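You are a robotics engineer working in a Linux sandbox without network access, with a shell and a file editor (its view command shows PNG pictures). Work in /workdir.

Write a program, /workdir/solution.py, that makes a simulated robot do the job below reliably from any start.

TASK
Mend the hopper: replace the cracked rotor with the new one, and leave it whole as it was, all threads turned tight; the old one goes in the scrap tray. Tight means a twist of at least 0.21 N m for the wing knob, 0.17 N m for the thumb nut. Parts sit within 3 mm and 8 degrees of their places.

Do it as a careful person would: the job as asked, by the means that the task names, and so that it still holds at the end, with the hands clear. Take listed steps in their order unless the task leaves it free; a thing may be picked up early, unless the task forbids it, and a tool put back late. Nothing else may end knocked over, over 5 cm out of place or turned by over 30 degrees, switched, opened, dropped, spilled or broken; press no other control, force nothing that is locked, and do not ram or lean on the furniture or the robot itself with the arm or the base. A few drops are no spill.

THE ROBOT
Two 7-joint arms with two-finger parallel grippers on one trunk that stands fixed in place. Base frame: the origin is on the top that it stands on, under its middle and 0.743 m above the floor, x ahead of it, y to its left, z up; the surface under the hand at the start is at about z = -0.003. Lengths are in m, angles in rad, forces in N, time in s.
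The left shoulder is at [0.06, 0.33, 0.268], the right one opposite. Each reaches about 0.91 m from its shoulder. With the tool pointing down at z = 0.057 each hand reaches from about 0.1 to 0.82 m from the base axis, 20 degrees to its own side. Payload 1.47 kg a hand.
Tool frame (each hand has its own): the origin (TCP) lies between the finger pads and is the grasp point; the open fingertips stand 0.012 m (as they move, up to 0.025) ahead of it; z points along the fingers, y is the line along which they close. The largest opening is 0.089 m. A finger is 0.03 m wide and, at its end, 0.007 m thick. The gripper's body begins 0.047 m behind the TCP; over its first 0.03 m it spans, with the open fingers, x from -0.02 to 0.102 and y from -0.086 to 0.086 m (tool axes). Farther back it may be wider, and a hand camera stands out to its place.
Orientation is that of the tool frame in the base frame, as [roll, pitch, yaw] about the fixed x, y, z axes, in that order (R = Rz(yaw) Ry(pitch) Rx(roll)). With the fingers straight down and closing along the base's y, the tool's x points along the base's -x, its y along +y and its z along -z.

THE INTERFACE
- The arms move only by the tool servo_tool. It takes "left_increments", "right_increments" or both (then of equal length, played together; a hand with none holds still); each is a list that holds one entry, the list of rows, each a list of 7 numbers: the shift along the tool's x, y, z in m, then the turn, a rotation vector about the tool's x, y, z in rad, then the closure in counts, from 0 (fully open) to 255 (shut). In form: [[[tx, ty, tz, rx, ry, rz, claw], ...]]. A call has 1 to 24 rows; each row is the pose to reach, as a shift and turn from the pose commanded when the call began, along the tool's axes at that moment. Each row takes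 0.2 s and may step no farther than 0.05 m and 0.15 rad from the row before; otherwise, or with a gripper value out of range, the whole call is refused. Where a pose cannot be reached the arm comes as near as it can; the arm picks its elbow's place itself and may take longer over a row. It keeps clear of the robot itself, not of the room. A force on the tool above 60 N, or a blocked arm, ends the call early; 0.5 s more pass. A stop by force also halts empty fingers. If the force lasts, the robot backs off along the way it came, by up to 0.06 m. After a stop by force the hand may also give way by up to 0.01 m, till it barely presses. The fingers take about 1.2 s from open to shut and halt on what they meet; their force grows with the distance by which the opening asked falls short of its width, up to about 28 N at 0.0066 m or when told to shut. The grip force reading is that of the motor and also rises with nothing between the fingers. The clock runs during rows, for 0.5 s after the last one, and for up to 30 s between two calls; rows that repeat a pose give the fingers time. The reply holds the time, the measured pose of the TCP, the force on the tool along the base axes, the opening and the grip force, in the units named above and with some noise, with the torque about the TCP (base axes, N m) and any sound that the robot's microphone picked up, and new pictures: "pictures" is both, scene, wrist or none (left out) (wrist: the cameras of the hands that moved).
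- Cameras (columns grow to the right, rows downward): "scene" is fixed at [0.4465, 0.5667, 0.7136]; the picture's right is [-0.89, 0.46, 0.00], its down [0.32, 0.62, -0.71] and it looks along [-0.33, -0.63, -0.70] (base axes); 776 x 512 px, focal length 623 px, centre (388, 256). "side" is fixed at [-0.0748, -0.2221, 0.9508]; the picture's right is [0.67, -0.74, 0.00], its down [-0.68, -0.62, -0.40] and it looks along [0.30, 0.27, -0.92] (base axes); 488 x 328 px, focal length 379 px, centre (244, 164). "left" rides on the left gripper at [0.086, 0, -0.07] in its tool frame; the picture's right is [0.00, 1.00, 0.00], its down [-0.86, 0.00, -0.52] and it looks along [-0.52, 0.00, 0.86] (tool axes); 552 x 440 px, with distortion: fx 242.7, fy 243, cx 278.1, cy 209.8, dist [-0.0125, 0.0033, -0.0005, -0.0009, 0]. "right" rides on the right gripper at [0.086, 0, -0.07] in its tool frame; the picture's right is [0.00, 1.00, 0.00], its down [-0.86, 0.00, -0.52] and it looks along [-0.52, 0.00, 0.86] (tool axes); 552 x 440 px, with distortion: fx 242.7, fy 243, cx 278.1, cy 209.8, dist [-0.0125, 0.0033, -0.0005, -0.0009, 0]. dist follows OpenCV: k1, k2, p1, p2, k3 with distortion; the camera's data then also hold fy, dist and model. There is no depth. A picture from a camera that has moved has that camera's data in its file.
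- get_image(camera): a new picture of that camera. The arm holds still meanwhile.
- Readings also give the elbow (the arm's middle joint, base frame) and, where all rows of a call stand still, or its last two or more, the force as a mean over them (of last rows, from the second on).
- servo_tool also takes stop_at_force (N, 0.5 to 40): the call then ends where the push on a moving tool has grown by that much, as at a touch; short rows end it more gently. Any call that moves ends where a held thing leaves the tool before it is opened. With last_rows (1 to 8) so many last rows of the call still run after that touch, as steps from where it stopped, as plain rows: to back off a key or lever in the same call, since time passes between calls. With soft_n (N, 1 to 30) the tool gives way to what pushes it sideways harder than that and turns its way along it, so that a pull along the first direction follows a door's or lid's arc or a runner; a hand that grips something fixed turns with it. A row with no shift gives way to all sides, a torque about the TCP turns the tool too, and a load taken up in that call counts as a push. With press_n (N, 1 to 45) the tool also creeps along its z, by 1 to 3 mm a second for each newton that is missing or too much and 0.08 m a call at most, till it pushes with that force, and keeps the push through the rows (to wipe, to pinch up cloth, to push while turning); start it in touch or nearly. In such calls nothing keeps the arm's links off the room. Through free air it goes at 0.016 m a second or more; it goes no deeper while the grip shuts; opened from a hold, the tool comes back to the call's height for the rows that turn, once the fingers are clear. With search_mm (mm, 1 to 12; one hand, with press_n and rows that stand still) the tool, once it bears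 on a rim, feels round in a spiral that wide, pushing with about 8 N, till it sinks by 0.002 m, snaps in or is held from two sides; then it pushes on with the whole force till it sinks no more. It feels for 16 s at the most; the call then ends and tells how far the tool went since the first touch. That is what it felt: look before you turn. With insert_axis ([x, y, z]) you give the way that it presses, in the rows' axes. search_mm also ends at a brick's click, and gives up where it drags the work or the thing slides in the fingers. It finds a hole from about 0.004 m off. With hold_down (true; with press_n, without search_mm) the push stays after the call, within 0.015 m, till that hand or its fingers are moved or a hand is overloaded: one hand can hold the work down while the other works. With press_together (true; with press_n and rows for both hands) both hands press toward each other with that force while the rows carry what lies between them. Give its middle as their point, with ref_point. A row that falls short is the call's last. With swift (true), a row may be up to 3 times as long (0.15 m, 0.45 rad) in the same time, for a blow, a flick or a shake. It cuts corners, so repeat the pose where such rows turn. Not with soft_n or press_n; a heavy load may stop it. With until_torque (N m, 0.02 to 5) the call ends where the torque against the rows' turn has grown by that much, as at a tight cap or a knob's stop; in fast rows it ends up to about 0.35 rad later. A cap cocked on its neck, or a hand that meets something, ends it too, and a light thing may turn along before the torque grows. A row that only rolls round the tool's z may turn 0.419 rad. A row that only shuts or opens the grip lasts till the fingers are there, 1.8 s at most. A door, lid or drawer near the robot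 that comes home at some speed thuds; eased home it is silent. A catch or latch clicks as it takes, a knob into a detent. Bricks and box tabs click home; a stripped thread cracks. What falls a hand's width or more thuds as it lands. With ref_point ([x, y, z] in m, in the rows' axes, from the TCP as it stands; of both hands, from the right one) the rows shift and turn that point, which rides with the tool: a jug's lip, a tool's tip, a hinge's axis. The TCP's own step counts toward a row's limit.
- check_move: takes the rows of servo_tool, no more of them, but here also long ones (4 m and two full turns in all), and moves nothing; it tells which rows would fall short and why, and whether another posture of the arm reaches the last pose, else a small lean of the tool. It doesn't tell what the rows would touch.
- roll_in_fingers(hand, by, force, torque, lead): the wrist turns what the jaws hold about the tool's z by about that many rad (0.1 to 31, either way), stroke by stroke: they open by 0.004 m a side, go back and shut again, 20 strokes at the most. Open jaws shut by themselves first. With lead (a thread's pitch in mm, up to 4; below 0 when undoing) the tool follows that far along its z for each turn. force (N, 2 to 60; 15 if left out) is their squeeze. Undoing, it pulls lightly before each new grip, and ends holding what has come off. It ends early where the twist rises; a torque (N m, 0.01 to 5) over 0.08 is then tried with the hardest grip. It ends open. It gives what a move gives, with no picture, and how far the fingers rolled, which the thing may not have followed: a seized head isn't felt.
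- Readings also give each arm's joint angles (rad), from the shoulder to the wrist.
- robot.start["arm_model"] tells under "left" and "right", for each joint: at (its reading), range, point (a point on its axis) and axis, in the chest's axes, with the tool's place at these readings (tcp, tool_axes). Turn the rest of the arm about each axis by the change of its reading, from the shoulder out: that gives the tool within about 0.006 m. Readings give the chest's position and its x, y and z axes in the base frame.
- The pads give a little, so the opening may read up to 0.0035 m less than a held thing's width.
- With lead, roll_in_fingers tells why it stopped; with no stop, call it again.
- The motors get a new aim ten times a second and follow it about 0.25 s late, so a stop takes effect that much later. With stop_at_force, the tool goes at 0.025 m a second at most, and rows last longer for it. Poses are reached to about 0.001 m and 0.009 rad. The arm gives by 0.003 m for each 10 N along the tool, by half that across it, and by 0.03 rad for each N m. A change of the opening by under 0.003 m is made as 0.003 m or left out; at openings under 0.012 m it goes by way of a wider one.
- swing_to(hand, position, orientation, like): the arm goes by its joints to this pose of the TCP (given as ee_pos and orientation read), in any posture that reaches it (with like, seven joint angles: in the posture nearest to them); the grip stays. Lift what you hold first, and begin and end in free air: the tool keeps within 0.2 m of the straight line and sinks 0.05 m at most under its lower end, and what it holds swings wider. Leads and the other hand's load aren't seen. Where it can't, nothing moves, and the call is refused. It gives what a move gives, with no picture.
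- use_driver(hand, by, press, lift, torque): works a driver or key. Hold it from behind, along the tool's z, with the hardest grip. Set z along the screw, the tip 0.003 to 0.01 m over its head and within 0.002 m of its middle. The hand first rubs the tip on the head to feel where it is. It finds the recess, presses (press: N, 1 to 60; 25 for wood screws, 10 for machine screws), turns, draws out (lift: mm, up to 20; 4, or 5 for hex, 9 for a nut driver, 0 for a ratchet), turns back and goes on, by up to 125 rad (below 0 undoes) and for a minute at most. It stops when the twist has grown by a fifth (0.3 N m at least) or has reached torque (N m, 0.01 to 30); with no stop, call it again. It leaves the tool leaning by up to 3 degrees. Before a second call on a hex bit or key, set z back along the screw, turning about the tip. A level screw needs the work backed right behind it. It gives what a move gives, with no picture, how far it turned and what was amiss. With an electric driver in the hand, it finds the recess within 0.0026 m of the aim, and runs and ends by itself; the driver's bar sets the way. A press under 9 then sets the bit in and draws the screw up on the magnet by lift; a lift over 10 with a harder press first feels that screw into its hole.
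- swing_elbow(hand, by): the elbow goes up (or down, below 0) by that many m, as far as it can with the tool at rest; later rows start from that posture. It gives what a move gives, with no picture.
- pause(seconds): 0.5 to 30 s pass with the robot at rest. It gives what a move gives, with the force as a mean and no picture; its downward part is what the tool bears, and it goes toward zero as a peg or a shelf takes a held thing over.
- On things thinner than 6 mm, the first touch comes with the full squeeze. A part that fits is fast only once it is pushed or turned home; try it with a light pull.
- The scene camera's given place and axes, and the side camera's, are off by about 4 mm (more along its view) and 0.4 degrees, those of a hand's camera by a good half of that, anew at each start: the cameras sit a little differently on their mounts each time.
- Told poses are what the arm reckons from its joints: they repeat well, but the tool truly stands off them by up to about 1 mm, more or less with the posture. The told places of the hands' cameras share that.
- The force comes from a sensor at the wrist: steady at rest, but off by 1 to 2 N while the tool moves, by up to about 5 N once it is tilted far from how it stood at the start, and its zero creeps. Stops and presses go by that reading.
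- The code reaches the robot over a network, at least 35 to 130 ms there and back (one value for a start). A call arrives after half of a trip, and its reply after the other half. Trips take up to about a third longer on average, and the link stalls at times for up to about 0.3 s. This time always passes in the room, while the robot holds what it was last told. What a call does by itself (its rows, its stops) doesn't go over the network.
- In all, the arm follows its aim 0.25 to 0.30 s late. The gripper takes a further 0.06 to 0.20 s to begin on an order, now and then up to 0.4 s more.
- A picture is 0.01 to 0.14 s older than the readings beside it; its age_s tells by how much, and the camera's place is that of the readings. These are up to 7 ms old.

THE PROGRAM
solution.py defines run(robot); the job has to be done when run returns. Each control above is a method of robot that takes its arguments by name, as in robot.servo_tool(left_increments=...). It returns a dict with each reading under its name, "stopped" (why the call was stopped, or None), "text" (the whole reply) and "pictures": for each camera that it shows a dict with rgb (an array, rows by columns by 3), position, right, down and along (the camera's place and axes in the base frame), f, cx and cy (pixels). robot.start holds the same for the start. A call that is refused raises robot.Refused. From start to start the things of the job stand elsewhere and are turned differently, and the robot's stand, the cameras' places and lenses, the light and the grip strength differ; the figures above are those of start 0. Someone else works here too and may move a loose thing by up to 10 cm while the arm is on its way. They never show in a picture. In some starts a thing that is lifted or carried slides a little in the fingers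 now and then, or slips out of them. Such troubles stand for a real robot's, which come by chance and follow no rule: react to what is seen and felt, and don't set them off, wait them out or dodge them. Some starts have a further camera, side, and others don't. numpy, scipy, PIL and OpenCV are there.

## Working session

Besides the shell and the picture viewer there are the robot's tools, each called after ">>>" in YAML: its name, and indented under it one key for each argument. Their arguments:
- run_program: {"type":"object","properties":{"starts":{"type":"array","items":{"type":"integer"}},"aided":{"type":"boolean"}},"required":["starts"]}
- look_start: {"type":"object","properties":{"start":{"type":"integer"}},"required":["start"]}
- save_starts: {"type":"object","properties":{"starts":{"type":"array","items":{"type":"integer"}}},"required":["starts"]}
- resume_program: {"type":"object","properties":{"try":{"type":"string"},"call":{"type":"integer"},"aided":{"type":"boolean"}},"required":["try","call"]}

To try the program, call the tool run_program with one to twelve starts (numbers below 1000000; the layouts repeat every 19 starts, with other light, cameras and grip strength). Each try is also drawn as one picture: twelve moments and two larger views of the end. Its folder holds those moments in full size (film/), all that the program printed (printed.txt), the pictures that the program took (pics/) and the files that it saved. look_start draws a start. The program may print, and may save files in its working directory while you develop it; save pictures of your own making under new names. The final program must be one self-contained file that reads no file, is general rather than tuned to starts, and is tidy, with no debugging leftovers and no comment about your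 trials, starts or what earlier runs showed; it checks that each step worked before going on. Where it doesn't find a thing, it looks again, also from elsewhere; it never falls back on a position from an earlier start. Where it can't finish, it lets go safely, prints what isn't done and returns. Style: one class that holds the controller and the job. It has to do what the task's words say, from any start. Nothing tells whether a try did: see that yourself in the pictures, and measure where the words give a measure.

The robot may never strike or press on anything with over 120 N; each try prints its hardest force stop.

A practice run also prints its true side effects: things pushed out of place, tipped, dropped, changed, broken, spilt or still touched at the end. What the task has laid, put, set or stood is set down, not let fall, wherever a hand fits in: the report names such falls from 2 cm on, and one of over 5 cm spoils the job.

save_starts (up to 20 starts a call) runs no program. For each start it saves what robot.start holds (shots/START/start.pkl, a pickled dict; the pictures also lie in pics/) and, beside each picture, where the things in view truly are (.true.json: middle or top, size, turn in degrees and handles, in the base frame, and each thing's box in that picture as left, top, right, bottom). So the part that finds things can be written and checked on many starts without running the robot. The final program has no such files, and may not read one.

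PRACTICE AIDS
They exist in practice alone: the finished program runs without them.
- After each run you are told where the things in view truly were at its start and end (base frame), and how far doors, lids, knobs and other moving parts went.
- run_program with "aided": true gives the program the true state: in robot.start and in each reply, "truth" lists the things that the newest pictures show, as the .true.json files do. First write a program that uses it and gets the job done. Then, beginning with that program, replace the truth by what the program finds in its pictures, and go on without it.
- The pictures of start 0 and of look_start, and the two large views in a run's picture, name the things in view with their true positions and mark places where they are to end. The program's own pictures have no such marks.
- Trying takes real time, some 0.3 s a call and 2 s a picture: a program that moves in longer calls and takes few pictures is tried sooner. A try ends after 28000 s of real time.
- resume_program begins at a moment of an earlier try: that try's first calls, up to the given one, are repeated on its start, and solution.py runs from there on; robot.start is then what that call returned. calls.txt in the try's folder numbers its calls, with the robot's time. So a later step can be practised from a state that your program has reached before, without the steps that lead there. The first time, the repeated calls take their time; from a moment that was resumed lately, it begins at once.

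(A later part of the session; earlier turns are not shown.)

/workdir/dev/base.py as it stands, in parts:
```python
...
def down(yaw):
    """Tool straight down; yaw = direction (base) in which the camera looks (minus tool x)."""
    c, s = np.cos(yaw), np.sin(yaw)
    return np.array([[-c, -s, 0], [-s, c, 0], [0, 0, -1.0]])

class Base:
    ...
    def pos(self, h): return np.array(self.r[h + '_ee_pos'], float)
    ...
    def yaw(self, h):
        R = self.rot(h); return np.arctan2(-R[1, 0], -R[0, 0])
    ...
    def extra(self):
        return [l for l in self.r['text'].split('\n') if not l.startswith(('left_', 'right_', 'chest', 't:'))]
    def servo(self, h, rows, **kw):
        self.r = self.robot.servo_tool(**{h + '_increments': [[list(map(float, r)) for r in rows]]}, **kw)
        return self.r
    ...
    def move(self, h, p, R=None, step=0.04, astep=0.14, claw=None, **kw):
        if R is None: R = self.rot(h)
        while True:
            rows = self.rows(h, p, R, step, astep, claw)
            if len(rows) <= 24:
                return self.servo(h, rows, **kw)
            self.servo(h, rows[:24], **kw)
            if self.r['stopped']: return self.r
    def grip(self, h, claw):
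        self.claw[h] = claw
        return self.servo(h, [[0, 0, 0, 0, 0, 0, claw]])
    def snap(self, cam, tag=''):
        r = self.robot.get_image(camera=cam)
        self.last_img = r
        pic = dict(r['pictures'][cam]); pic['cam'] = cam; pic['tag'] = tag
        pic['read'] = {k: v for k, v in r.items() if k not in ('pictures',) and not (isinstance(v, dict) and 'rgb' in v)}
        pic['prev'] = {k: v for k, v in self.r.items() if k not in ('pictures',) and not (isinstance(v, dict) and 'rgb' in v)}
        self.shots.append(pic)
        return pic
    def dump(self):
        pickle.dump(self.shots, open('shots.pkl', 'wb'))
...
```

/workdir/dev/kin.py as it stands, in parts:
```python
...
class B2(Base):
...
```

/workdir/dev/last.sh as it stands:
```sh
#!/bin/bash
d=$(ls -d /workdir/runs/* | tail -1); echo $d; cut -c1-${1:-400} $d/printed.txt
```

```bash
cd /workdir; dev/last.sh 200
```

```text
/workdir/runs/014_start0
{'name': 'hopper base', 'centre': [0.21, 0.012, 0.038], 'size': [0.228, 0.127, 0.081], 'yaw': -83.0, 'tilt': 0, 'foot_top_z': [-0.003, 0.078]}
{'name': 'rotor', 'centre': [0.268, 0.227, 0.009], 'size': [0.088, 0.088, 0.023], 'yaw': -66.0, 'tilt': 0, 'foot_top_z': [-0.003, 0.02]}
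[601.2]  left p=[0.2674, 0.2279, 0.0292] o=[-3.14, 0.005, -1.148] F=[-0.3, -0.6, 0.2] T=[0.08, -0.05, 0.0] gap=0.0544 gf=0.0 q=[0.766, -0.36, -0.435, 3.072, -0.377, 0.428, -0.447] stop=None
[603.0]  left p=[0.2675, 0.2279, 0.0293] o=[-3.14, 0.005, -1.148] F=[0.1, -0.6, 0.7] T=[0.07, 0.03, 0.0] gap=0.0269 gf=27.8 q=[0.766, -0.36, -0.435, 3.074, -0.377, 0.428, -0.447] stop=None
{'name': 'rotor', 'centre': [0.268, 0.227, 0.009], 'size': [0.088, 0.088, 0.023], 'yaw': -66.0, 'tilt': 0, 'foot_top_z': [-0.003, 0.02]}
{'name': 'rotor', 'centre': [0.268, 0.226, 0.129], 'size': [0.088, 0.088, 0.023], 'yaw': -66.0, 'tilt': 0, 'foot_top_z': [0.117, 0.14]}
[604.7]  left p=[0.2677, 0.2268, 0.1493] o=[-3.142, 0.005, -1.148] F=[-0.1, -0.4, -0.5] T=[0.06, -0.01, 0.0] gap=0.0269 gf=28.1 q=[0.785, -0.846, -0.333, 2.918, -0.29, 1.065, -0.445] stop=None
{'name': 'rotor', 'centre': [0.21, 0.01, 0.092], 'size': [0.088, 0.088, 0.023], 'yaw': -83.0, 'tilt': 0, 'foot_top_z': [0.081, 0.104]}
[609.2]  left p=[0.2099, 0.0111, 0.1131] o=[-3.141, 0.002, -1.45] F=[-0.1, -0.9, 0.0] T=[0.12, -0.02, 0.0] gap=0.0269 gf=27.6 q=[1.176, -0.202, -0.045, 2.621, -0.016, 0.726, -0.307] stop=None
off [ 1.0e-04 -1.1e-03]
[615.9] (0, 0, 0) left p=[0.2101, 0.0126, 0.0787] o=[3.141, 0.002, -1.45] F=[0.0, -0.5, 0.9] T=[0.11, 0.01, 0.01] gap=0.0269 gf=27.7 q=[1.169, -0.115, -0.042, 2.658, -0.009, 0.6, -0.314] stop=stopped 
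      [0.21, 0.012, 0.058] -83.0 0 [0.047, 0.069] [0.21, 0.012, 0.038]
[620.4] (1, 0, 0) left p=[0.211, 0.0128, 0.0989] o=[-3.14, -0.007, -1.442] F=[-0.1, -0.7, 0.1] T=[0.11, -0.01, 0.01] gap=0.0269 gf=27.8 q=[1.159, -0.176, -0.031, 2.649, -0.007, 0.661, -0.309] stop=sto
      [0.211, 0.012, 0.078] -83.0 1 [0.066, 0.09] [0.21, 0.012, 0.038]
[624.9] (2, 0, 0) left p=[0.2118, 0.0127, 0.099] o=[-3.142, -0.007, -1.45] F=[-0.6, -1.0, 0.6] T=[0.16, -0.01, 0.01] gap=0.0269 gf=27.9 q=[1.152, -0.176, -0.03, 2.648, -0.007, 0.663, -0.321] stop=stop
      [0.212, 0.012, 0.078] -83.0 0 [0.066, 0.09] [0.21, 0.012, 0.038]
[629.2] (3, 0, 0) left p=[0.2129, 0.0131, 0.1002] o=[-3.136, 0.0, -1.45] F=[-0.3, -0.7, 0.9] T=[0.13, -0.04, 0.0] gap=0.0269 gf=28.0 q=[1.145, -0.175, -0.023, 2.641, -0.016, 0.675, -0.314] stop=stoppe
      [0.213, 0.012, 0.079] -83.0 0 [0.068, 0.091] [0.21, 0.012, 0.038]
[635.8] (0, 1, 0) left p=[0.2101, 0.013, 0.0788] o=[-3.137, 0.0, -1.449] F=[-0.1, -0.9, 1.0] T=[0.13, -0.02, 0.01] gap=0.0269 gf=27.1 q=[1.14, -0.119, -0.009, 2.663, -0.01, 0.595, -0.311] stop=stopped
      [0.21, 0.012, 0.058] -83.0 0 [0.047, 0.07] [0.21, 0.012, 0.038]
[640.5] (0, 2, 0) left p=[0.2103, 0.0135, 0.0966] o=[3.141, 0.0, -1.45] F=[0.0, -1.9, -0.3] T=[0.12, -0.06, 0.01] gap=0.0269 gf=27.9 q=[1.131, -0.168, -0.003, 2.648, 0.0, 0.663, -0.321] stop=stopped i
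      [0.21, 0.013, 0.076] -83.0 0 [0.064, 0.088] [0.21, 0.012, 0.038]
[644.8] (0, -2, 0) left p=[0.2104, 0.0109, 0.0997] o=[3.14, 0.002, -1.442] F=[-0.4, -0.3, 0.2] T=[0.13, -0.03, 0.0] gap=0.0269 gf=27.7 q=[1.126, -0.168, 0.005, 2.634, 0.002, 0.677, -0.312] stop=stoppe
      [0.21, 0.01, 0.079] -83.0 1 [0.067, 0.091] [0.21, 0.012, 0.038]
[650.7] (0, 0, 5) left p=[0.2103, 0.0128, 0.085] o=[3.141, 0.002, -1.358] F=[0.3, -0.7, 0.0] T=[0.15, -0.01, -0.01] gap=0.0269 gf=28.0 q=[1.11, -0.134, 0.019, 2.655, 0.005, 0.623, -0.232] stop=stopped
      [0.21, 0.012, 0.064] -78.0 0 [0.052, 0.076] [0.21, 0.012, 0.038]
[655.4] (0, 0, 10) left p=[0.2102, 0.0129, 0.0976] o=[3.141, 0.0, -1.278] F=[0.2, -0.8, 0.2] T=[0.17, -0.02, 0.0] gap=0.0269 gf=27.7 q=[1.094, -0.169, 0.035, 2.646, 0.01, 0.667, -0.157] stop=stopped i
      [0.21, 0.012, 0.077] -73.0 0 [0.065, 0.089] [0.21, 0.012, 0.038]
[659.9] (0, 0, 15) left p=[0.2101, 0.0128, 0.0977] o=[-3.142, 0.002, -1.183] F=[-0.1, -0.6, 0.5] T=[0.16, -0.04, 0.0] gap=0.0269 gf=27.7 q=[1.079, -0.169, 0.051, 2.644, 0.014, 0.668, -0.065] stop=stop
      [0.21, 0.012, 0.077] -68.0 1 [0.065, 0.089] [0.21, 0.012, 0.038]
[664.8] (0, 0, 25) left p=[0.21, 0.0127, 0.0977] o=[-3.14, 0.002, -1.009] F=[-0.2, -1.2, 0.7] T=[0.17, -0.03, 0.0] gap=0.0269 gf=28.0 q=[1.054, -0.169, 0.077, 2.644, 0.019, 0.668, 0.106] stop=stopped 
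      [0.211, 0.012, 0.077] -58.0 1 [0.065, 0.089] [0.21, 0.012, 0.038]
[672.0] (0, 0, 0) left p=[0.21, 0.0133, 0.0787] o=[3.138, -0.005, -1.452] F=[-0.5, -0.7, 0.5] T=[0.1, -0.06, 0.0] gap=0.0269 gf=28.1 q=[1.086, -0.12, 0.044, 2.665, 0.017, 0.592, -0.339] stop=stopped i
      [0.21, 0.012, 0.058] -83.0 0 [0.047, 0.07] [0.21, 0.012, 0.038]
{'name': 'rotor', 'centre': [0.21, 0.012, 0.058], 'size': [0.088, 0.088, 0.023], 'yaw': -83.0, 'tilt': 0, 'foot_top_z': [0.047, 0.069]}
```

```bash
cd /workdir; cat > dev/e13.py <<'E'
def run(robot):
    b = B2(robot); h = 'left'; b.claw[h] = 0
    def T(*names, cam=h):
        return [(t['name'], t['centre'], t['yaw'], t['tilt']) for t in robot.get_image(camera=cam)['truth'] if t['name'] in names and 'centre' in t]
    def sh(tag):
        r = b.r; print(f"[{r['t']:.1f}] {tag} p={r[h+'_ee_pos']} yaw={np.degrees(b.yaw(h)):.1f} F={r[h+'_ft_force']} T={r[h+'_torque']} gap={r[h+'_finger_gap']} stop={r['stopped']}", [l for l in b.extra() if l and not l.startswith('stopped')][:3])
    b.move(h, [0.24, 0.1, 0.18]); Y = np.radians(114); p = np.array([0.268, 0.227])
    b.move(h, [*p, 0.1], down(Y), claw=100)
    b.move(h, [*p, 0.029], step=0.01); b.grip(h, 255); b.move(h, [*p, 0.15])
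    Yb = np.radians(97); c = np.array([0.2102, 0.0128])
    b.move(h, [*c, 0.15], down(Yb)); b.move(h, [*c, 0.113], down(Yb))
    for mode in ('search', 'spiral', 'soft'):
      for dx, dy, da in ((1.2, 0, 0), (-1, -1.5, 2), (0, 1.5, -3), (0.5, 0.5, 8)):
        q = c + [dx / 1000, dy / 1000]; R = down(Yb + np.radians(da))
        b.move(h, [*q, 0.113], R); b.move(h, [*q, 0.113], R)
        b.move(h, [*q, 0.07], R, step=0.002, stop_at_force=2); sh((mode, dx, dy, da))
        try:
            if mode == 'search':
                b.servo(h, [[0, 0, 0, 0, 0, 0, 255]] * 2, press_n=5, search_mm=3); sh('   ')
            else:
                rows = [[0.0018 * (i + 1) / 24 * np.cos(i * 0.8), 0.0018 * (i + 1) / 24 * np.sin(i * 0.8), 0, 0, 0, 0.1 * np.sin(i * 1.9), 255] for i in range(24)]
                b.servo(h, rows, press_n=3, **({'soft_n': 2} if mode == 'soft' else {})); sh('   ')
        except robot.Refused as e: print('refused', e)
        print('     ', T('rotor', 'hopper base'))
        b.move(h, b.pos(h) * [1, 1, 0] + [0, 0, 0.113], step=0.005)
E
cat dev/base.py dev/kin.py dev/e13.py > solution.py
```

```text
(no output)
```

>>> resume_program:
  try: "012_start0"
  call: 334
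  aided: true

```text
start 0: the program ran to its end; ended at 748 s after 79 calls; force stops 0; side effects: hopper disc is still touched; picture: runs/015_start0/film.png
truly, at the start (base frame, m): hopper base middle [0.211, 0.012, 0.038], turned -83.0 degrees; rotor middle [0.268, 0.227, 0.009], turned -66.0 degrees; hopper bowl middle [0.211, 0.012, 0.082], turned -83.0 degrees; wing knob middle [0.211, 0.012, 0.079], turned -83.0 degrees; thumb nut middle [0.2, 0.106, 0.057], turned -83.0 degrees; thumb nut middle [0.222, -0.083, 0.057], turned -83.0 degrees; cracked rotor middle [0.211, 0.012, 0.058], turned -83.0 degrees; scrap tray top [0.242, -0.232, 0.001], turned -91.0 degrees; leaflet middle [0.48, -0.043, 0.135], turned -94.0 degrees; scrap tray middle [0.242, -0.232, 0.009], turned -91.0 degrees
truly, at the end (base frame, m): hopper base middle [0.21, 0.012, 0.038], turned -83.0 degrees; rotor middle [0.212, 0.011, 0.094], turned -76.0 degrees; hopper bowl middle [0.364, 0.393, 0.032], turned -83.0 degrees; wing knob middle [0.309, 0.0, 0.007], turned -18.0 degrees; thumb nut middle [0.331, 0.12, 0.004], turned 136.0 degrees; thumb nut middle [0.32, -0.099, 0.004], turned 147.0 degrees; cracked rotor middle [0.242, -0.232, 0.013], turned -83.0 degrees; scrap tray top [0.242, -0.232, 0.001], turned -91.0 degrees; leaflet middle [0.48, -0.043, 0.135], turned -94.0 degrees; scrap tray middle [0.242, -0.232, 0.009], turned -91.0 degrees
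, 0) p=[0.2107, 0.012, 0.0967] yaw=96.8 F=[-0.9, -1.1, 0.0] T=[0.13, -0.03, -0.01] gap=0.0269 stop=stopped in row 10 (left hand): the force on the tool changed by as much as was asked; the commanded pose now lies on the row's line, as far along as the tool got ["left joints allow a turn about the tool's z of: [2.793, -3.491]"]
[709.6]     p=[0.2106, 0.0119, 0.0783] yaw=98.8 F=[-2.0, 1.7, 1.7] T=[0.19, -0.04, 0.0] gap=0.0269 stop=None ["left joints allow a turn about the tool's z of: [2.793, -3.491]"]
      [('hopper base', [0.21, 0.012, 0.038], -83.0, 0), ('rotor', [0.211, 0.012, 0.058], -81.0, 0)]
[716.3] ('soft', -1, -1.5, 2) p=[0.2099, 0.0111, 0.0979] yaw=99.2 F=[-0.4, -0.5, 0.4] T=[0.15, -0.08, 0.0] gap=0.0269 stop=stopped in row 10 (left hand): the force on the tool changed by as much as was asked; the commanded pose now lies on the row's line, as far along as the tool got ["left joints allow a turn about the tool's z of: [2.793, -3.491]"]
[721.7]     p=[0.2106, 0.0118, 0.08] yaw=100.6 F=[-2.8, 0.8, 0.4] T=[0.16, 0.0, -0.01] gap=0.0269 stop=None ["left joints allow a turn about the tool's z of: [2.793, -4.014]"]
      [('hopper base', [0.21, 0.012, 0.038], -83.0, 0), ('rotor', [0.211, 0.012, 0.06], -80.0, 0)]
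[728.3] ('soft', 0, 1.5, -3) p=[0.2102, 0.0136, 0.0984] yaw=94.0 F=[-0.3, -2.9, 0.8] T=[0.08, -0.06, 0.0] gap=0.0269 stop=stopped in row 10 (left hand): the force on the tool changed by as much as was asked; the commanded pose now lies on the row's line, as far along as the tool got ["left joints allow a turn about the tool's z of: [2.618, -4.189]"]
[733.7]     p=[0.2108, 0.0117, 0.0844] yaw=95.5 F=[-1.0, 1.4, -0.8] T=[0.16, -0.02, 0.01] gap=0.0269 stop=None ["left joints allow a turn about the tool's z of: [2.618, -3.491]"]
      [('hopper base', [0.21, 0.012, 0.038], -83.0, 0), ('rotor', [0.211, 0.012, 0.064], -85.0, 0)]
[740.4] ('soft', 0.5, 0.5, 8) p=[0.2105, 0.012, 0.0969] yaw=105.1 F=[-0.7, -1.4, -0.1] T=[0.15, -0.02, -0.01] gap=0.0269 stop=stopped in row 11 (left hand): the force on the tool changed by as much as was asked; the commanded pose now lies on the row's line, as far along as the tool got ["left joints allow a turn about the tool's z of: [2.793, -4.014]"]
[745.9]     p=[0.2105, 0.0115, 0.0801] yaw=106.5 F=[-1.2, 1.1, -0.4] T=[0.22, -0.03, -0.01] gap=0.0269 stop=None ["left joints allow a turn about the tool's z of: [2.793, -3.316]"]
      [('hopper base', [0.21, 0.012, 0.038], -83.0, 0), ('rotor', [0.21, 0.012, 0.06], -76.0, 0)]
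```

```bash
cd /workdir; dev/last.sh 500 | sed 's/stopped in row/SR/; s/the force on the tool changed by as much as was asked; the commanded pose now lies on the row.s line, as far along as the tool got//'
```

```text
/workdir/runs/015_start0
[601.2] ('search', 1.2, 0, 0) p=[0.2113, 0.0125, 0.0976] yaw=97.2 F=[-0.5, -0.6, 0.5] T=[0.09, 0.01, 0.0] gap=0.0269 stop=SR 10 (left hand):  ["left joints allow a turn about the tool's z of: [2.793, -3.491]"]
[610.0]     p=[0.2097, 0.0121, 0.0783] yaw=96.8 F=[0.1, -0.9, 1.1] T=[0.1, -0.05, 0.0] gap=0.0269 stop=SR 2 (left hand): it sank and bears again, or is held from two sides; the commanded pose is now the measured one ["left joints allow a turn about the tool's z of: [2.793, -3.491]", 'the left tool went since the first touch: [-0.0009, 0.0, -0.0002]']
      [('hopper base', [0.21, 0.012, 0.038], -83.0, 0), ('rotor', [0.21, 0.012, 0.058], -83.0, 0)]
[616.5] ('search', -1, -1.5, 2) p=[0.2087, 0.0118, 0.0983] yaw=99.3 F=[-0.2, -0.7, 0.0] T=[0.11, -0.03, 0.0] gap=0.0269 stop=SR 10 (left hand):  ["left joints allow a turn about the tool's z of: [2.793, -3.491]"]
[627.1]     p=[0.2104, 0.0124, 0.0781] yaw=98.5 F=[-0.1, -1.6, 1.1] T=[0.13, -0.01, 0.01] gap=0.0269 stop=SR 2 (left hand): it sank and bears again, or is held from two sides; the commanded pose is now the measured one ["left joints allow a turn about the tool's z of: [2.793, -3.316]", 'the left tool went since the first touch: [0.0004, 0.0004, -0.0005]']
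      [('hopper base', [0.21, 0.012, 0.038], -83.0, 0), ('rotor', [0.21, 0.012, 0.058], -82.0, 0)]
[633.6] ('search', 0, 1.5, -3) p=[0.2107, 0.0131, 0.098] yaw=94.3 F=[-0.2, -2.1, 0.4] T=[0.12, -0.03, 0.01] gap=0.0269 stop=SR 10 (left hand):  ["left joints allow a turn about the tool's z of: [2.793, -3.491]"]
[637.9]     p=[0.2101, 0.0117, 0.0781] yaw=94.4 F=[-0.1, -0.9, 0.7] T=[0.18, -0.02, 0.01] gap=0.0269 stop=SR 2 (left hand): it sank and bears again, or is held from two sides; the commanded pose is now the measured one ["left joints allow a turn about the tool's z of: [2.793, -3.491]", 'the left tool went since the first touch: [-0.0004, -0.0012, -0.0194]']
      [('hopper base', [0.21, 0.012, 0.038], -83.0, 0), ('rotor', [0.21, 0.012, 0.058], -86.0, 0)]
[644.8] ('search', 0.5, 0.5, 8) p=[0.2111, 0.0125, 0.0975] yaw=105.3 F=[-0.7, -1.1, 0.5] T=[0.1, 0.0, 0.0] gap=0.0269 stop=SR 10 (left hand):  ["left joints allow a turn about the tool's z of: [2.967, -3.316]"]
[649.1]     p=[0.2103, 0.0118, 0.0784] yaw=105.2 F=[0.1, -0.9, 1.2] T=[0.11, 0.0, 0.01] gap=0.0269 stop=SR 2 (left hand): it sank and bears again, or is held from two sides; the commanded pose is now the measured one ["left joints allow a turn about the tool's z of: [2.967, -3.316]", 'the left tool went since the first touch: [-0.0002, -0.0002, -0.0185]']
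      [('hopper base', [0.21, 0.012, 0.038], -83.0, 0), ('rotor', [0.21, 0.012, 0.058], -75.0, 0)]
[655.8] ('spiral', 1.2, 0, 0) p=[0.2115, 0.0122, 0.0976] yaw=96.6 F=[-0.7, -1.4, 0.1] T=[0.16, -0.01, 0.0] gap=0.0269 stop=SR 10 (left hand):  ["left joints allow a turn about the tool's z of: [2.793, -3.491]"]
[661.3]     p=[0.2107, 0.0122, 0.0818] yaw=98.4 F=[-3.6, 0.1, 1.3] T=[0.19, 0.06, -0.01] gap=0.0269 stop=None ["left joints allow a turn about the tool's z of: [2.793, -3.316]"]
      [('hopper base', [0.21, 0.012, 0.038], -83.0, 0), ('rotor', [0.211, 0.012, 0.062], -82.0, 1)]
[667.9] ('spiral', -1, -1.5, 2) p=[0.2094, 0.0111, 0.0985] yaw=98.9 F=[0.2, -0.5, 0.0] T=[0.16, -0.03, 0.0] gap=0.0269 stop=SR 9 (left hand):  ["left joints allow a turn about the tool's z of: [2.793, -3.491]"]
[673.3]     p=[0.2102, 0.0117, 0.0862] yaw=100.9 F=[0.1, 4.2, 1.6] T=[0.21, -0.01, -0.02] gap=0.0269 stop=None ["left joints allow a turn about the tool's z of: [2.793, -3.316]"]
      [('hopper base', [0.21, 0.012, 0.038], -83.0, 0), ('rotor', [0.21, 0.012, 0.066], -79.0, 0)]
[680.6] ('spiral', 0, 1.5, -3) p=[0.2101, 0.0131, 0.0979] yaw=93.7 F=[0.0, -2.9, 0.4] T=[0.1, -0.02, 0.0] gap=0.0269 stop=SR 10 (left hand):  ["left joints allow a turn about the tool's z of: [2.793, -3.491]"]
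[686.0]     p=[0.2107, 0.0124, 0.0919] yaw=95.4 F=[-2.5, -1.9, 0.7] T=[0.11, 0.01, 0.0] gap=0.0269 stop=None ["left joints allow a turn about the tool's z of: [2.793, -3.491]"]
      [('hopper base', [0.21, 0.012, 0.038], -83.0, 0), ('rotor', [0.211, 0.012, 0.072], -85.0, 0)]
[692.2] ('spiral', 0.5, 0.5, 8) p=[0.2108, 0.013, 0.0984] yaw=104.9 F=[-1.1, -1.9, 0.5] T=[0.08, -0.01, 0.0] gap=0.0269 stop=SR 10 (left hand):  ["left joints allow a turn about the tool's z of: [2.967, -3.316]"]
[697.8]     p=[0.2107, 0.0121, 0.097] yaw=106.5 F=[-4.0, -1.5, 3.9] T=[0.14, 0.06, -0.01] gap=0.0269 stop=None ["left joints allow a turn about the tool's z of: [2.967, -3.316]"]
      [('hopper base', [0.21, 0.012, 0.038], -83.0, 0), ('rotor', [0.211, 0.012, 0.077], -74.0, 0)]
[704.0] ('soft', 1.2, 0, 0) p=[0.2107, 0.012, 0.0967] yaw=96.8 F=[-0.9, -1.1, 0.0] T=[0.13, -0.03, -0.01] gap=0.0269 stop=SR 10 (left hand):  ["left joints allow a turn about the tool's z of: [2.793, -3.491]"]
[709.6]     p=[0.2106, 0.0119, 0.0783] yaw=98.8 F=[-2.0, 1.7, 1.7] T=[0.19, -0.04, 0.0] gap=0.0269 stop=None ["left joints allow a turn about the tool's z of: [2.793, -3.491]"]
      [('hopper base', [0.21, 0.012, 0.038], -83.0, 0), ('rotor', [0.211, 0.012, 0.058], -81.0, 0)]
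[716.3] ('soft', -1, -1.5, 2) p=[0.2099, 0.0111, 0.0979] yaw=99.2 F=[-0.4, -0.5, 0.4] T=[0.15, -0.08, 0.0] gap=0.0269 stop=SR 10 (left hand):  ["left joints allow a turn about the tool's z of: [2.793, -3.491]"]
[721.7]     p=[0.2106, 0.0118, 0.08] yaw=100.6 F=[-2.8, 0.8, 0.4] T=[0.16, 0.0, -0.01] gap=0.0269 stop=None ["left joints allow a turn about the tool's z of: [2.793, -4.014]"]
      [('hopper base', [0.21, 0.012, 0.038], -83.0, 0), ('rotor', [0.211, 0.012, 0.06], -80.0, 0)]
[728.3] ('soft', 0, 1.5, -3) p=[0.2102, 0.0136, 0.0984] yaw=94.0 F=[-0.3, -2.9, 0.8] T=[0.08, -0.06, 0.0] gap=0.0269 stop=SR 10 (left hand):  ["left joints allow a turn about the tool's z of: [2.618, -4.189]"]
[733.7]     p=[0.2108, 0.0117, 0.0844] yaw=95.5 F=[-1.0, 1.4, -0.8] T=[0.16, -0.02, 0.01] gap=0.0269 stop=None ["left joints allow a turn about the tool's z of: [2.618, -3.491]"]
      [('hopper base', [0.21, 0.012, 0.038], -83.0, 0), ('rotor', [0.211, 0.012, 0.064], -85.0, 0)]
[740.4] ('soft', 0.5, 0.5, 8) p=[0.2105, 0.012, 0.0969] yaw=105.1 F=[-0.7, -1.4, -0.1] T=[0.15, -0.02, -0.01] gap=0.0269 stop=SR 11 (left hand):  ["left joints allow a turn about the tool's z of: [2.793, -4.014]"]
[745.9]     p=[0.2105, 0.0115, 0.0801] yaw=106.5 F=[-1.2, 1.1, -0.4] T=[0.22, -0.03, -0.01] gap=0.0269 stop=None ["left joints allow a turn about the tool's z of: [2.793, -3.316]"]
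      [('hopper base', [0.21, 0.012, 0.038], -83.0, 0), ('rotor', [0.21, 0.012, 0.06], -76.0, 0)]
```

```bash
cd /workdir; tail -3 runs/014_start0/calls.txt; cat >> dev/kin.py <<'E'
    def T(self, *names, cam='left'):
        return [(t['name'], t['centre'], t['yaw'], t['tilt']) for t in self.robot.get_image(camera=cam)['truth'] if t['name'] in names and 'centre' in t]
    def sh(self, tag='', h='left'):
        r = self.r; st = (r['stopped'] or '')
        st = st.replace('stopped in row', 'SR').replace('the force on the tool changed by as much as was asked', 'force').split('; the commanded')[0]
        print(f"[{r['t']:.1f}] {tag} p={r[h+'_ee_pos']} yaw={np.degrees(self.yaw(h)):.1f} F={r[h+'_ft_force']} T={r[h+'_torque']} gap={r[h+'_finger_gap']} {st}", [l for l in self.extra() if l and not l.startswith('stopped') and 'joints allow' not in l][:3])
E
cat > dev/e14.py <<'E'
def run(robot):
    b = B2(robot); h = 'left'; b.claw[h] = 100
    Y = np.radians(162); p = np.array([0.309, 0.0])
    b.move(h, [*p, 0.12], down(Y), claw=120); b.snap(h, 'knob table')
    b.move(h, [*p, 0.06], down(Y)); b.snap(h, 'knob table')
    b.move(h, [*p, 0.026], step=0.01, stop_at_force=3); b.sh(); b.grip(h, 205); b.sh(); b.snap(h, 'knob grip')
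    b.move(h, [*p, 0.13]); b.snap(h, 'knob held'); b.sh(); print(b.T('wing knob'))
    Yb = np.radians(160); c = np.array([0.2102, 0.0124])
    b.move(h, [*c, 0.13], down(Yb)); b.move(h, [*c, 0.116], down(Yb)); b.sh(); print(b.T('wing knob'))
    for dx, dy in ((0, 0), (1.5, 0), (3, 0), (0, -2), (0, 2), (-2.5, 0), (0, 0)):
        q = c + [dx / 1000, dy / 1000]; R = down(Yb)
        b.move(h, [*q, 0.116], R); b.move(h, [*q, 0.116], R)
        b.move(h, [*q, 0.09], R, step=0.002, stop_at_force=2); b.sh((dx, dy))
        print('     ', b.T('wing knob', 'hopper base'))
        b.servo(h, [[0, 0, 0.0003, 0, 0, 0.4, 205], [0, 0, 0.0006, 0, 0, 0.8, 205]]); b.sh('turn')
        b.servo(h, [[0, 0, -0.001 * i, 0, 0, 0, 205] for i in range(1, 5)], stop_at_force=3); b.sh('pull')
        if b.r['stopped']:
            b.servo(h, [[0, 0, 0.001, 0, 0, -0.4 * i, 205] for i in range(1, 5)]); b.sh('back')
            b.servo(h, [[0, 0, -0.001 * i, 0, 0, 0, 205] for i in range(1, 5)], stop_at_force=3); b.sh('pull')
            if b.r['stopped']: break
        b.move(h, b.pos(h) * [1, 1, 0] + [0, 0, 0.116], step=0.003, stop_at_force=3)
    b.move(h, [*c, 0.116], down(Yb)); b.move(h, [*c, 0.09], down(Yb), step=0.002, stop_at_force=2); b.sh('final')
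    for k in range(18):
        rows = [[0, 0, 0.0005 * i / 8, 0, 0, np.pi * i / 8, 205] for i in range(1, 9)]
        b.servo(h, rows, until_torque=0.1); b.sh(k)
        if b.r['stopped']: break
        b.servo(h, [[0, 0, 0, 0, 0, 0, 100]] + [[0, 0, 0, 0, 0, -np.pi * i / 8, 100] for i in range(1, 9)] + [[0, 0, 0, 0, 0, -np.pi, 205]])
    print('     ', b.T('wing knob', 'hopper base', 'rotor'))
    b.grip(h, 255)
    for k in range(14):
        b.servo(h, [[0, 0, 0, 0, 0, 0.04, 255]]); b.sh(k)
        if k % 3 == 2: print('     ', b.T('wing knob', 'hopper base', 'rotor'))
        if abs(b.r[h + '_torque'][2]) > 0.36: break
    print('     ', b.T('wing knob', 'hopper base', 'rotor'))
    b.grip(h, 100); b.move(h, [*c, 0.15]); b.snap(h, 'knob on'); b.dump()
E
cat dev/base.py dev/kin.py dev/e14.py > solution.py
```

```text
418 674.8 s servo_tool
419 674.9 s get_image
420 675.0 s get_image
```

>>> resume_program:
  try: "014_start0"
  call: 420
  aided: true

```text
start 0: the program ran to its end; ended at 861 s after 112 calls; force stops 0; side effects: none; picture: runs/016_start0/film.png
truly, at the start (base frame, m): hopper base middle [0.211, 0.012, 0.038], turned -83.0 degrees; rotor middle [0.268, 0.227, 0.009], turned -66.0 degrees; hopper bowl middle [0.211, 0.012, 0.082], turned -83.0 degrees; wing knob middle [0.211, 0.012, 0.079], turned -83.0 degrees; thumb nut middle [0.2, 0.106, 0.057], turned -83.0 degrees; thumb nut middle [0.222, -0.083, 0.057], turned -83.0 degrees; cracked rotor middle [0.211, 0.012, 0.058], turned -83.0 degrees; scrap tray top [0.242, -0.232, 0.001], turned -91.0 degrees; leaflet middle [0.48, -0.043, 0.135], turned -94.0 degrees; scrap tray middle [0.242, -0.232, 0.009], turned -91.0 degrees
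truly, at the end (base frame, m): hopper base middle [0.211, 0.013, 0.038], turned -83.0 degrees; rotor middle [0.21, 0.012, 0.058], turned -83.0 degrees; hopper bowl middle [0.364, 0.393, 0.032], turned -83.0 degrees; wing knob middle [0.211, 0.013, 0.079], turned -167.0 degrees; thumb nut middle [0.331, 0.12, 0.004], turned 136.0 degrees; thumb nut middle [0.32, -0.099, 0.004], turned 147.0 degrees; cracked rotor middle [0.242, -0.232, 0.013], turned -83.0 degrees; scrap tray top [0.242, -0.232, 0.001], turned -91.0 degrees; leaflet middle [0.48, -0.043, 0.135], turned -94.0 degrees; scrap tray middle [0.242, -0.232, 0.009], turned -91.0 degrees
 yaw=-20.1 F=[2.4, -2.3, -0.3] T=[0.21, -0.07, 0.02] gap=0.0204  []
[808.6] 7 p=[0.2107, 0.0124, 0.1015] yaw=-20.2 F=[2.4, -2.4, -0.2] T=[0.19, -0.08, 0.03] gap=0.0204  []
[816.5] 8 p=[0.2105, 0.0123, 0.1006] yaw=-20.0 F=[3.0, -1.1, -0.6] T=[0.14, -0.04, 0.02] gap=0.0204  []
[824.5] 9 p=[0.2111, 0.0122, 0.0998] yaw=-20.0 F=[2.4, -1.4, -0.4] T=[0.17, -0.02, 0.02] gap=0.0204  []
[831.9] 10 p=[0.2109, 0.0124, 0.0993] yaw=-20.0 F=[2.8, -1.3, 0.0] T=[0.12, -0.04, 0.02] gap=0.0204  []
[839.4] 11 p=[0.2113, 0.0122, 0.0989] yaw=-19.8 F=[3.4, 1.0, -0.2] T=[0.08, -0.03, 0.02] gap=0.0204  []
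[847.3] 12 p=[0.2098, 0.0122, 0.0986] yaw=10.7 F=[-0.4, -1.1, -0.2] T=[0.13, 0.02, -0.15] gap=0.0204 SR 8 (left hand): the torque grew by the amount asked []
      [('hopper base', [0.211, 0.013, 0.038], -83.0, 0), ('rotor', [0.21, 0.012, 0.058], -83.0, 0), ('wing knob', [0.211, 0.013, 0.08], -155.0, 0)]
[849.6] 0 p=[0.2099, 0.0123, 0.0986] yaw=8.7 F=[0.1, -0.4, -0.2] T=[0.09, 0.02, 0.08] gap=0.0204  []
[850.5] 1 p=[0.2099, 0.0123, 0.0986] yaw=6.2 F=[-0.1, -0.4, 0.1] T=[0.1, -0.01, 0.07] gap=0.0204  []
[851.4] 2 p=[0.2099, 0.0123, 0.0986] yaw=4.1 F=[-0.1, -0.6, -0.2] T=[0.11, 0.0, 0.06] gap=0.0204  []
      [('hopper base', [0.211, 0.013, 0.038], -83.0, 0), ('rotor', [0.21, 0.012, 0.058], -83.0, 0), ('wing knob', [0.211, 0.013, 0.08], -155.0, 0)]
[852.4] 3 p=[0.21, 0.0123, 0.0986] yaw=2.0 F=[0.4, -0.8, -0.2] T=[0.14, 0.02, 0.16] gap=0.0204  []
[853.2] 4 p=[0.21, 0.0123, 0.0986] yaw=-0.4 F=[0.4, -1.0, -0.3] T=[0.16, 0.04, 0.14] gap=0.0204  []
[854.0] 5 p=[0.21, 0.0123, 0.0986] yaw=-2.5 F=[-0.2, -0.8, -0.2] T=[0.12, 0.02, 0.18] gap=0.0204  []
      [('hopper base', [0.211, 0.013, 0.038], -83.0, 0), ('rotor', [0.21, 0.012, 0.058], -83.0, 0), ('wing knob', [0.211, 0.013, 0.08], -161.0, 0)]
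[855.0] 6 p=[0.21, 0.0124, 0.0986] yaw=-5.0 F=[-0.3, -1.0, -0.2] T=[0.14, 0.01, 0.19] gap=0.0204  []
[855.9] 7 p=[0.21, 0.0124, 0.0986] yaw=-7.2 F=[-0.6, -0.9, -0.2] T=[0.12, -0.03, 0.19] gap=0.0204  []
[856.7] 8 p=[0.21, 0.0124, 0.0985] yaw=-9.4 F=[-0.6, -0.7, -0.1] T=[0.09, -0.03, 0.2] gap=0.0204  []
      [('hopper base', [0.211, 0.013, 0.038], -83.0, 0), ('rotor', [0.21, 0.012, 0.058], -83.0, 0), ('wing knob', [0.211, 0.013, 0.079], -167.0, 0)]
[857.7] 9 p=[0.2101, 0.0124, 0.0985] yaw=-10.8 F=[-0.4, -1.4, -0.2] T=[0.13, -0.02, 0.61] gap=0.0204  []
      [('hopper base', [0.211, 0.013, 0.038], -83.0, 0), ('rotor', [0.21, 0.012, 0.058], -83.0, 0), ('wing knob', [0.211, 0.013, 0.079], -167.0, 0)]
```

```bash
cd /workdir; dev/last.sh 260
```

```text
/workdir/runs/016_start0
[680.8]  p=[0.3091, 0.0001, 0.0263] yaw=162.0 F=[-0.2, -1.1, 0.5] T=[0.16, -0.03, 0.0] gap=0.0469  []
[683.2]  p=[0.309, 0.0001, 0.0263] yaw=162.0 F=[0.0, -0.8, 0.3] T=[0.14, 0.0, 0.0] gap=0.0204  []
[684.6]  p=[0.3088, 0.0004, 0.1293] yaw=162.1 F=[-0.3, -0.9, -0.1] T=[0.13, -0.05, 0.0] gap=0.0204  []
[('wing knob', [0.309, 0.0, 0.111], -18.0, 0)]
[687.0]  p=[0.2101, 0.0123, 0.1165] yaw=159.9 F=[-0.2, -1.1, 0.1] T=[0.16, -0.03, 0.0] gap=0.0204  []
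[('wing knob', [0.211, 0.012, 0.097], -20.0, 0)]
[690.9] (0, 0) p=[0.2101, 0.0122, 0.1048] yaw=159.9 F=[-0.2, -1.1, 0.8] T=[0.14, -0.04, -0.01] gap=0.0204 SR 7 (left hand): force []
      [('hopper base', [0.21, 0.012, 0.038], -83.0, 0), ('wing knob', [0.21, 0.012, 0.085], -20.0, 0)]
[692.1] turn p=[0.2103, 0.0124, 0.1046] yaw=114.4 F=[0.0, -1.2, 0.3] T=[0.17, -0.05, 0.0] gap=0.0204  []
[693.2] pull p=[0.2103, 0.0124, 0.1046] yaw=114.6 F=[-0.2, -1.0, 0.2] T=[0.17, -0.04, -0.02] gap=0.0204 SR 3 (left hand): force []
[694.6] back p=[0.2104, 0.0119, 0.1048] yaw=-153.7 F=[-0.1, -0.1, 2.8] T=[0.08, -0.09, 0.01] gap=0.0204  []
[696.1] pull p=[0.2104, 0.0126, 0.1079] yaw=-154.0 F=[-0.4, -0.9, 0.1] T=[0.13, -0.06, 0.0] gap=0.0204  []
[702.1] (1.5, 0) p=[0.2121, 0.0124, 0.1076] yaw=160.1 F=[-0.5, -1.1, 0.9] T=[0.14, -0.03, 0.0] gap=0.0204 SR 7 (left hand): force []
      [('hopper base', [0.21, 0.012, 0.038], -83.0, 0), ('wing knob', [0.212, 0.012, 0.088], -20.0, 0)]
[703.3] turn p=[0.212, 0.0114, 0.1076] yaw=114.2 F=[-0.6, -1.7, 2.4] T=[0.17, -0.1, -0.01] gap=0.0204  []
[704.7] pull p=[0.2119, 0.0122, 0.1105] yaw=114.4 F=[-0.1, -1.0, 0.0] T=[0.14, 0.0, 0.0] gap=0.0204  []
[710.4] (3, 0) p=[0.2133, 0.0128, 0.1078] yaw=160.2 F=[-0.4, -0.8, 0.8] T=[0.14, -0.03, 0.0] gap=0.0204 SR 7 (left hand): force []
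      [('hopper base', [0.21, 0.012, 0.038], -83.0, 0), ('wing knob', [0.214, 0.013, 0.088], -20.0, 0)]
[711.7] turn p=[0.2135, 0.012, 0.1073] yaw=114.2 F=[-0.5, -1.6, 2.5] T=[0.15, -0.04, 0.0] gap=0.0204  []
[713.1] pull p=[0.2132, 0.0128, 0.1113] yaw=113.9 F=[-0.3, -1.1, -0.2] T=[0.16, -0.04, 0.0] gap=0.0204  []
[718.9] (0, -2) p=[0.2101, 0.0102, 0.1074] yaw=160.0 F=[-0.5, -0.8, 0.6] T=[0.15, -0.04, 0.0] gap=0.0204 SR 7 (left hand): force []
      [('hopper base', [0.21, 0.012, 0.038], -83.0, 0), ('wing knob', [0.211, 0.01, 0.088], -20.0, 0)]
[720.1] turn p=[0.2108, 0.0096, 0.1073] yaw=114.1 F=[-0.7, -1.3, 2.5] T=[0.13, -0.06, 0.0] gap=0.0204  []
[721.6] pull p=[0.211, 0.01, 0.1112] yaw=114.3 F=[-0.5, -0.9, -0.1] T=[0.13, -0.07, 0.0] gap=0.0204  []
[727.4] (0, 2) p=[0.2102, 0.0142, 0.1075] yaw=159.9 F=[-0.4, -0.6, 0.7] T=[0.12, -0.03, 0.0] gap=0.0204 SR 7 (left hand): force []
      [('hopper base', [0.21, 0.012, 0.038], -83.0, 0), ('wing knob', [0.21, 0.014, 0.088], -20.0, 0)]
[728.5] turn p=[0.2103, 0.0139, 0.1075] yaw=114.1 F=[0.1, -0.4, 2.2] T=[0.15, -0.09, 0.0] gap=0.0204  []
[730.0] pull p=[0.2098, 0.0142, 0.1109] yaw=114.3 F=[-0.3, -1.0, -0.1] T=[0.16, -0.04, -0.01] gap=0.0204  []
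[735.7] (-2.5, 0) p=[0.2077, 0.0121, 0.1073] yaw=160.1 F=[-0.2, -1.0, 0.4] T=[0.15, -0.06, 0.0] gap=0.0204 SR 7 (left hand): force []
      [('hopper base', [0.21, 0.012, 0.038], -83.0, 0), ('wing knob', [0.208, 0.012, 0.088], -20.0, 0)]
[736.9] turn p=[0.2077, 0.0118, 0.1072] yaw=114.0 F=[-0.4, -0.5, 2.7] T=[0.19, -0.03, 0.01] gap=0.0204  []
[738.4] pull p=[0.2077, 0.013, 0.1103] yaw=114.2 F=[-0.3, -1.1, -0.2] T=[0.16, -0.05, -0.01] gap=0.0204  []
[744.2] (0, 0) p=[0.2102, 0.0123, 0.1047] yaw=160.2 F=[-0.4, -1.4, 0.4] T=[0.2, -0.05, 0.0] gap=0.0204 SR 8 (left hand): force []
      [('hopper base', [0.211, 0.012, 0.038], -83.0, 0), ('wing knob', [0.211, 0.012, 0.085], -20.0, 0)]
[745.5] turn p=[0.2102, 0.0124, 0.1045] yaw=114.2 F=[0.2, -0.7, 0.3] T=[0.18, -0.04, 0.02] gap=0.0204  []
[746.8] pull p=[0.2102, 0.0124, 0.1045] yaw=114.2 F=[-0.3, -1.0, -0.1] T=[0.19, -0.06, -0.02] gap=0.0204 SR 3 (left hand): force []
[748.2] back p=[0.2105, 0.012, 0.1046] yaw=-154.0 F=[-1.2, -1.6, 2.3] T=[0.15, -0.05, 0.0] gap=0.0204  []
[749.7] pull p=[0.2101, 0.0124, 0.1077] yaw=-154.1 F=[-0.4, -1.0, -0.3] T=[0.15, -0.06, 0.0] gap=0.0204  []
[754.9] final p=[0.2099, 0.0126, 0.1047] yaw=160.0 F=[-0.5, -1.3, 0.0] T=[0.22, -0.04, 0.01] gap=0.0204 SR 7 (left hand): force []
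[757.1] 0 p=[0.2112, 0.0124, 0.1043] yaw=-20.0 F=[2.5, -1.9, -1.2] T=[0.13, -0.06, 0.01] gap=0.0204  []
[764.6] 1 p=[0.2109, 0.0123, 0.1042] yaw=-20.0 F=[2.4, -2.0, -0.1] T=[0.22, -0.11, 0.03] gap=0.0204  []
[771.8] 2 p=[0.2106, 0.0124, 0.1031] yaw=-20.0 F=[2.8, -2.2, 0.0] T=[0.17, -0.05, 0.03] gap=0.0204  []
[778.9] 3 p=[0.2107, 0.0123, 0.1033] yaw=-19.9 F=[3.4, -0.1, -0.2] T=[0.13, -0.05, 0.02] gap=0.0204  []
[786.2] 4 p=[0.2106, 0.0122, 0.1023] yaw=-20.0 F=[2.2, -2.5, -0.2] T=[0.17, -0.11, 0.02] gap=0.0204  []
[793.7] 5 p=[0.2111, 0.0122, 0.102] yaw=-19.8 F=[3.6, -0.3, -0.2] T=[0.15, -0.07, 0.02] gap=0.0204  []
[801.1] 6 p=[0.211, 0.0122, 0.1016] yaw=-20.1 F=[2.4, -2.3, -0.3] T=[0.21, -0.07, 0.02] gap=0.0204  []
[808.6] 7 p=[0.2107, 0.0124, 0.1015] yaw=-20.2 F=[2.4, -2.4, -0.2] T=[0.19, -0.08, 0.03] gap=0.0204  []
[816.5] 8 p=[0.2105, 0.0123, 0.1006] yaw=-20.0 F=[3.0, -1.1, -0.6] T=[0.14, -0.04, 0.02] gap=0.0204  []
[824.5] 9 p=[0.2111, 0.0122, 0.0998] yaw=-20.0 F=[2.4, -1.4, -0.4] T=[0.17, -0.02, 0.02] gap=0.0204  []
[831.9] 10 p=[0.2109, 0.0124, 0.0993] yaw=-20.0 F=[2.8, -1.3, 0.0] T=[0.12, -0.04, 0.02] gap=0.0204  []
[839.4] 11 p=[0.2113, 0.0122, 0.0989] yaw=-19.8 F=[3.4, 1.0, -0.2] T=[0.08, -0.03, 0.02] gap=0.0204  []
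[847.3] 12 p=[0.2098, 0.0122, 0.0986] yaw=10.7 F=[-0.4, -1.1, -0.2] T=[0.13, 0.02, -0.15] gap=0.0204 SR 8 (left hand): the torque grew by the amount asked []
      [('hopper base', [0.211, 0.013, 0.038], -83.0, 0), ('rotor', [0.21, 0.012, 0.058], -83.0, 0), ('wing knob', [0.211, 0.013, 0.08], -155.0, 0)]
[849.6] 0 p=[0.2099, 0.0123, 0.0986] yaw=8.7 F=[0.1, -0.4, -0.2] T=[0.09, 0.02, 0.08] gap=0.0204  []
[850.5] 1 p=[0.2099, 0.0123, 0.0986] yaw=6.2 F=[-0.1, -0.4, 0.1] T=[0.1, -0.01, 0.07] gap=0.0204  []
[851.4] 2 p=[0.2099, 0.0123, 0.0986] yaw=4.1 F=[-0.1, -0.6, -0.2] T=[0.11, 0.0, 0.06] gap=0.0204  []
      [('hopper base', [0.211, 0.013, 0.038], -83.0, 0), ('rotor', [0.21, 0.012, 0.058], -83.0, 0), ('wing knob', [0.211, 0.013, 0.08], -155.0, 0)]
[852.4] 3 p=[0.21, 0.0123, 0.0986] yaw=2.0 F=[0.4, -0.8, -0.2] T=[0.14, 0.02, 0.16] gap=0.0204  []
[853.2] 4 p=[0.21, 0.0123, 0.0986] yaw=-0.4 F=[0.4, -1.0, -0.3] T=[0.16, 0.04, 0.14] gap=0.0204  []
[854.0] 5 p=[0.21, 0.0123, 0.0986] yaw=-2.5 F=[-0.2, -0.8, -0.2] T=[0.12, 0.02, 0.18] gap=0.0204  []
      [('hopper base', [0.211, 0.013, 0.038], -83.0, 0), ('rotor', [0.21, 0.012, 0.058], -83.0, 0), ('wing knob', [0.211, 0.013, 0.08], -161.0, 0)]
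[855.0] 6 p=[0.21, 0.0124, 0.0986] yaw=-5.0 F=[-0.3, -1.0, -0.2] T=[0.14, 0.01, 0.19] gap=0.0204  []
[855.9] 7 p=[0.21, 0.0124, 0.0986] yaw=-7.2 F=[-0.6, -0.9, -0.2] T=[0.12, -0.03, 0.19] gap=0.0204  []
[856.7] 8 p=[0.21, 0.0124, 0.0985] yaw=-9.4 F=[-0.6, -0.7, -0.1] T=[0.09, -0.03, 0.2] gap=0.0204  []
      [('hopper base', [0.211, 0.013, 0.038], -83.0, 0), ('rotor', [0.21, 0.012, 0.058], -83.0, 0), ('wing knob', [0.211, 0.013, 0.079], -167.0, 0)]
[857.7] 9 p=[0.2101, 0.0124, 0.0985] yaw=-10.8 F=[-0.4, -1.4, -0.2] T=[0.13, -0.02, 0.61] gap=0.0204  []
      [('hopper base', [0.211, 0.013, 0.038], -83.0, 0), ('rotor', [0.21, 0.012, 0.058], -83.0, 0), ('wing knob', [0.211, 0.013, 0.079], -167.0, 0)]
```

```bash
cd /workdir; tail -2 runs/016_start0/calls.txt; cat > dev/e15.py <<'E'
def run(robot):
    b = B2(robot); h = 'left'; b.claw[h] = 100
    Y = np.radians(97); u = np.array([np.cos(Y), np.sin(Y)]); v = np.array([u[1], -u[0]])
    p = np.array([0.364, 0.393]); g = p + 0.058 * v
    b.move(h, [0.3, 0.2, 0.2], down(Y), claw=190); b.move(h, [*g, 0.13], down(Y)); b.snap(h, 'bowl table')
    b.move(h, [*g, 0.075], step=0.01, stop_at_force=4); b.sh(); b.snap(h, 'bowl table'); b.grip(h, 255); b.sh(); b.snap(h, 'bowl grip')
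    b.move(h, [*g, 0.18]); b.snap(h, 'bowl held'); b.sh()
    def full(name):
        return [t for t in robot.get_image(camera=h)['truth'] if t['name'] == name and 'centre' in t][0]
    print(full('hopper bowl'))
    c = np.array([0.2107, 0.0125]); g = c + 0.058 * v
    b.move(h, [*g, 0.18], down(Y)); b.snap(h, 'bowl over'); b.move(h, [*g, 0.145], down(Y)); b.snap(h, 'bowl over'); b.sh(); t = full('hopper bowl'); print(t)
    off = np.array(t['centre'][:2]) - b.pos(h)[:2]; print(off + 0.058 * v)
    for dx, dy, da in ((0, 0, 0), (2, 0, 0), (0, -2, 0), (0, 0, 1.5), (1.5, 1.5, -1), (0, 0, 0)):
        Rz = Rot.from_euler('z', da, degrees=True).as_matrix()[:2, :2]
        q = c - Rz @ off + [dx / 1000, dy / 1000]; R = down(Y + np.radians(da))
        b.move(h, [*q, 0.145], R); b.move(h, [*q, 0.145], R)
        b.move(h, [*q, 0.115], R, step=0.002, stop_at_force=2); b.sh((dx, dy, da))
        t = full('hopper bowl'); print('     ', t['centre'], t['yaw'], t['tilt'], t['foot_top_z'])
        b.servo(h, [[0, 0, 0, 0, 0, 0, 255]] * 2, press_n=4, search_mm=3); b.sh('   ')
        t = full('hopper bowl'); print('     ', t['centre'], t['yaw'], t['tilt'], t['foot_top_z'], b.T('hopper base')); b.snap(h, f'search {dx} {dy} {da}')
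    b.grip(h, 190); b.move(h, [*g, 0.17]); b.snap(h, 'bowl on'); print(full('hopper bowl'))
    b.dump()
E
cat dev/base.py dev/kin.py dev/e15.py > solution.py
```

```text
531 860.4 s servo_tool
532 860.5 s get_image
```

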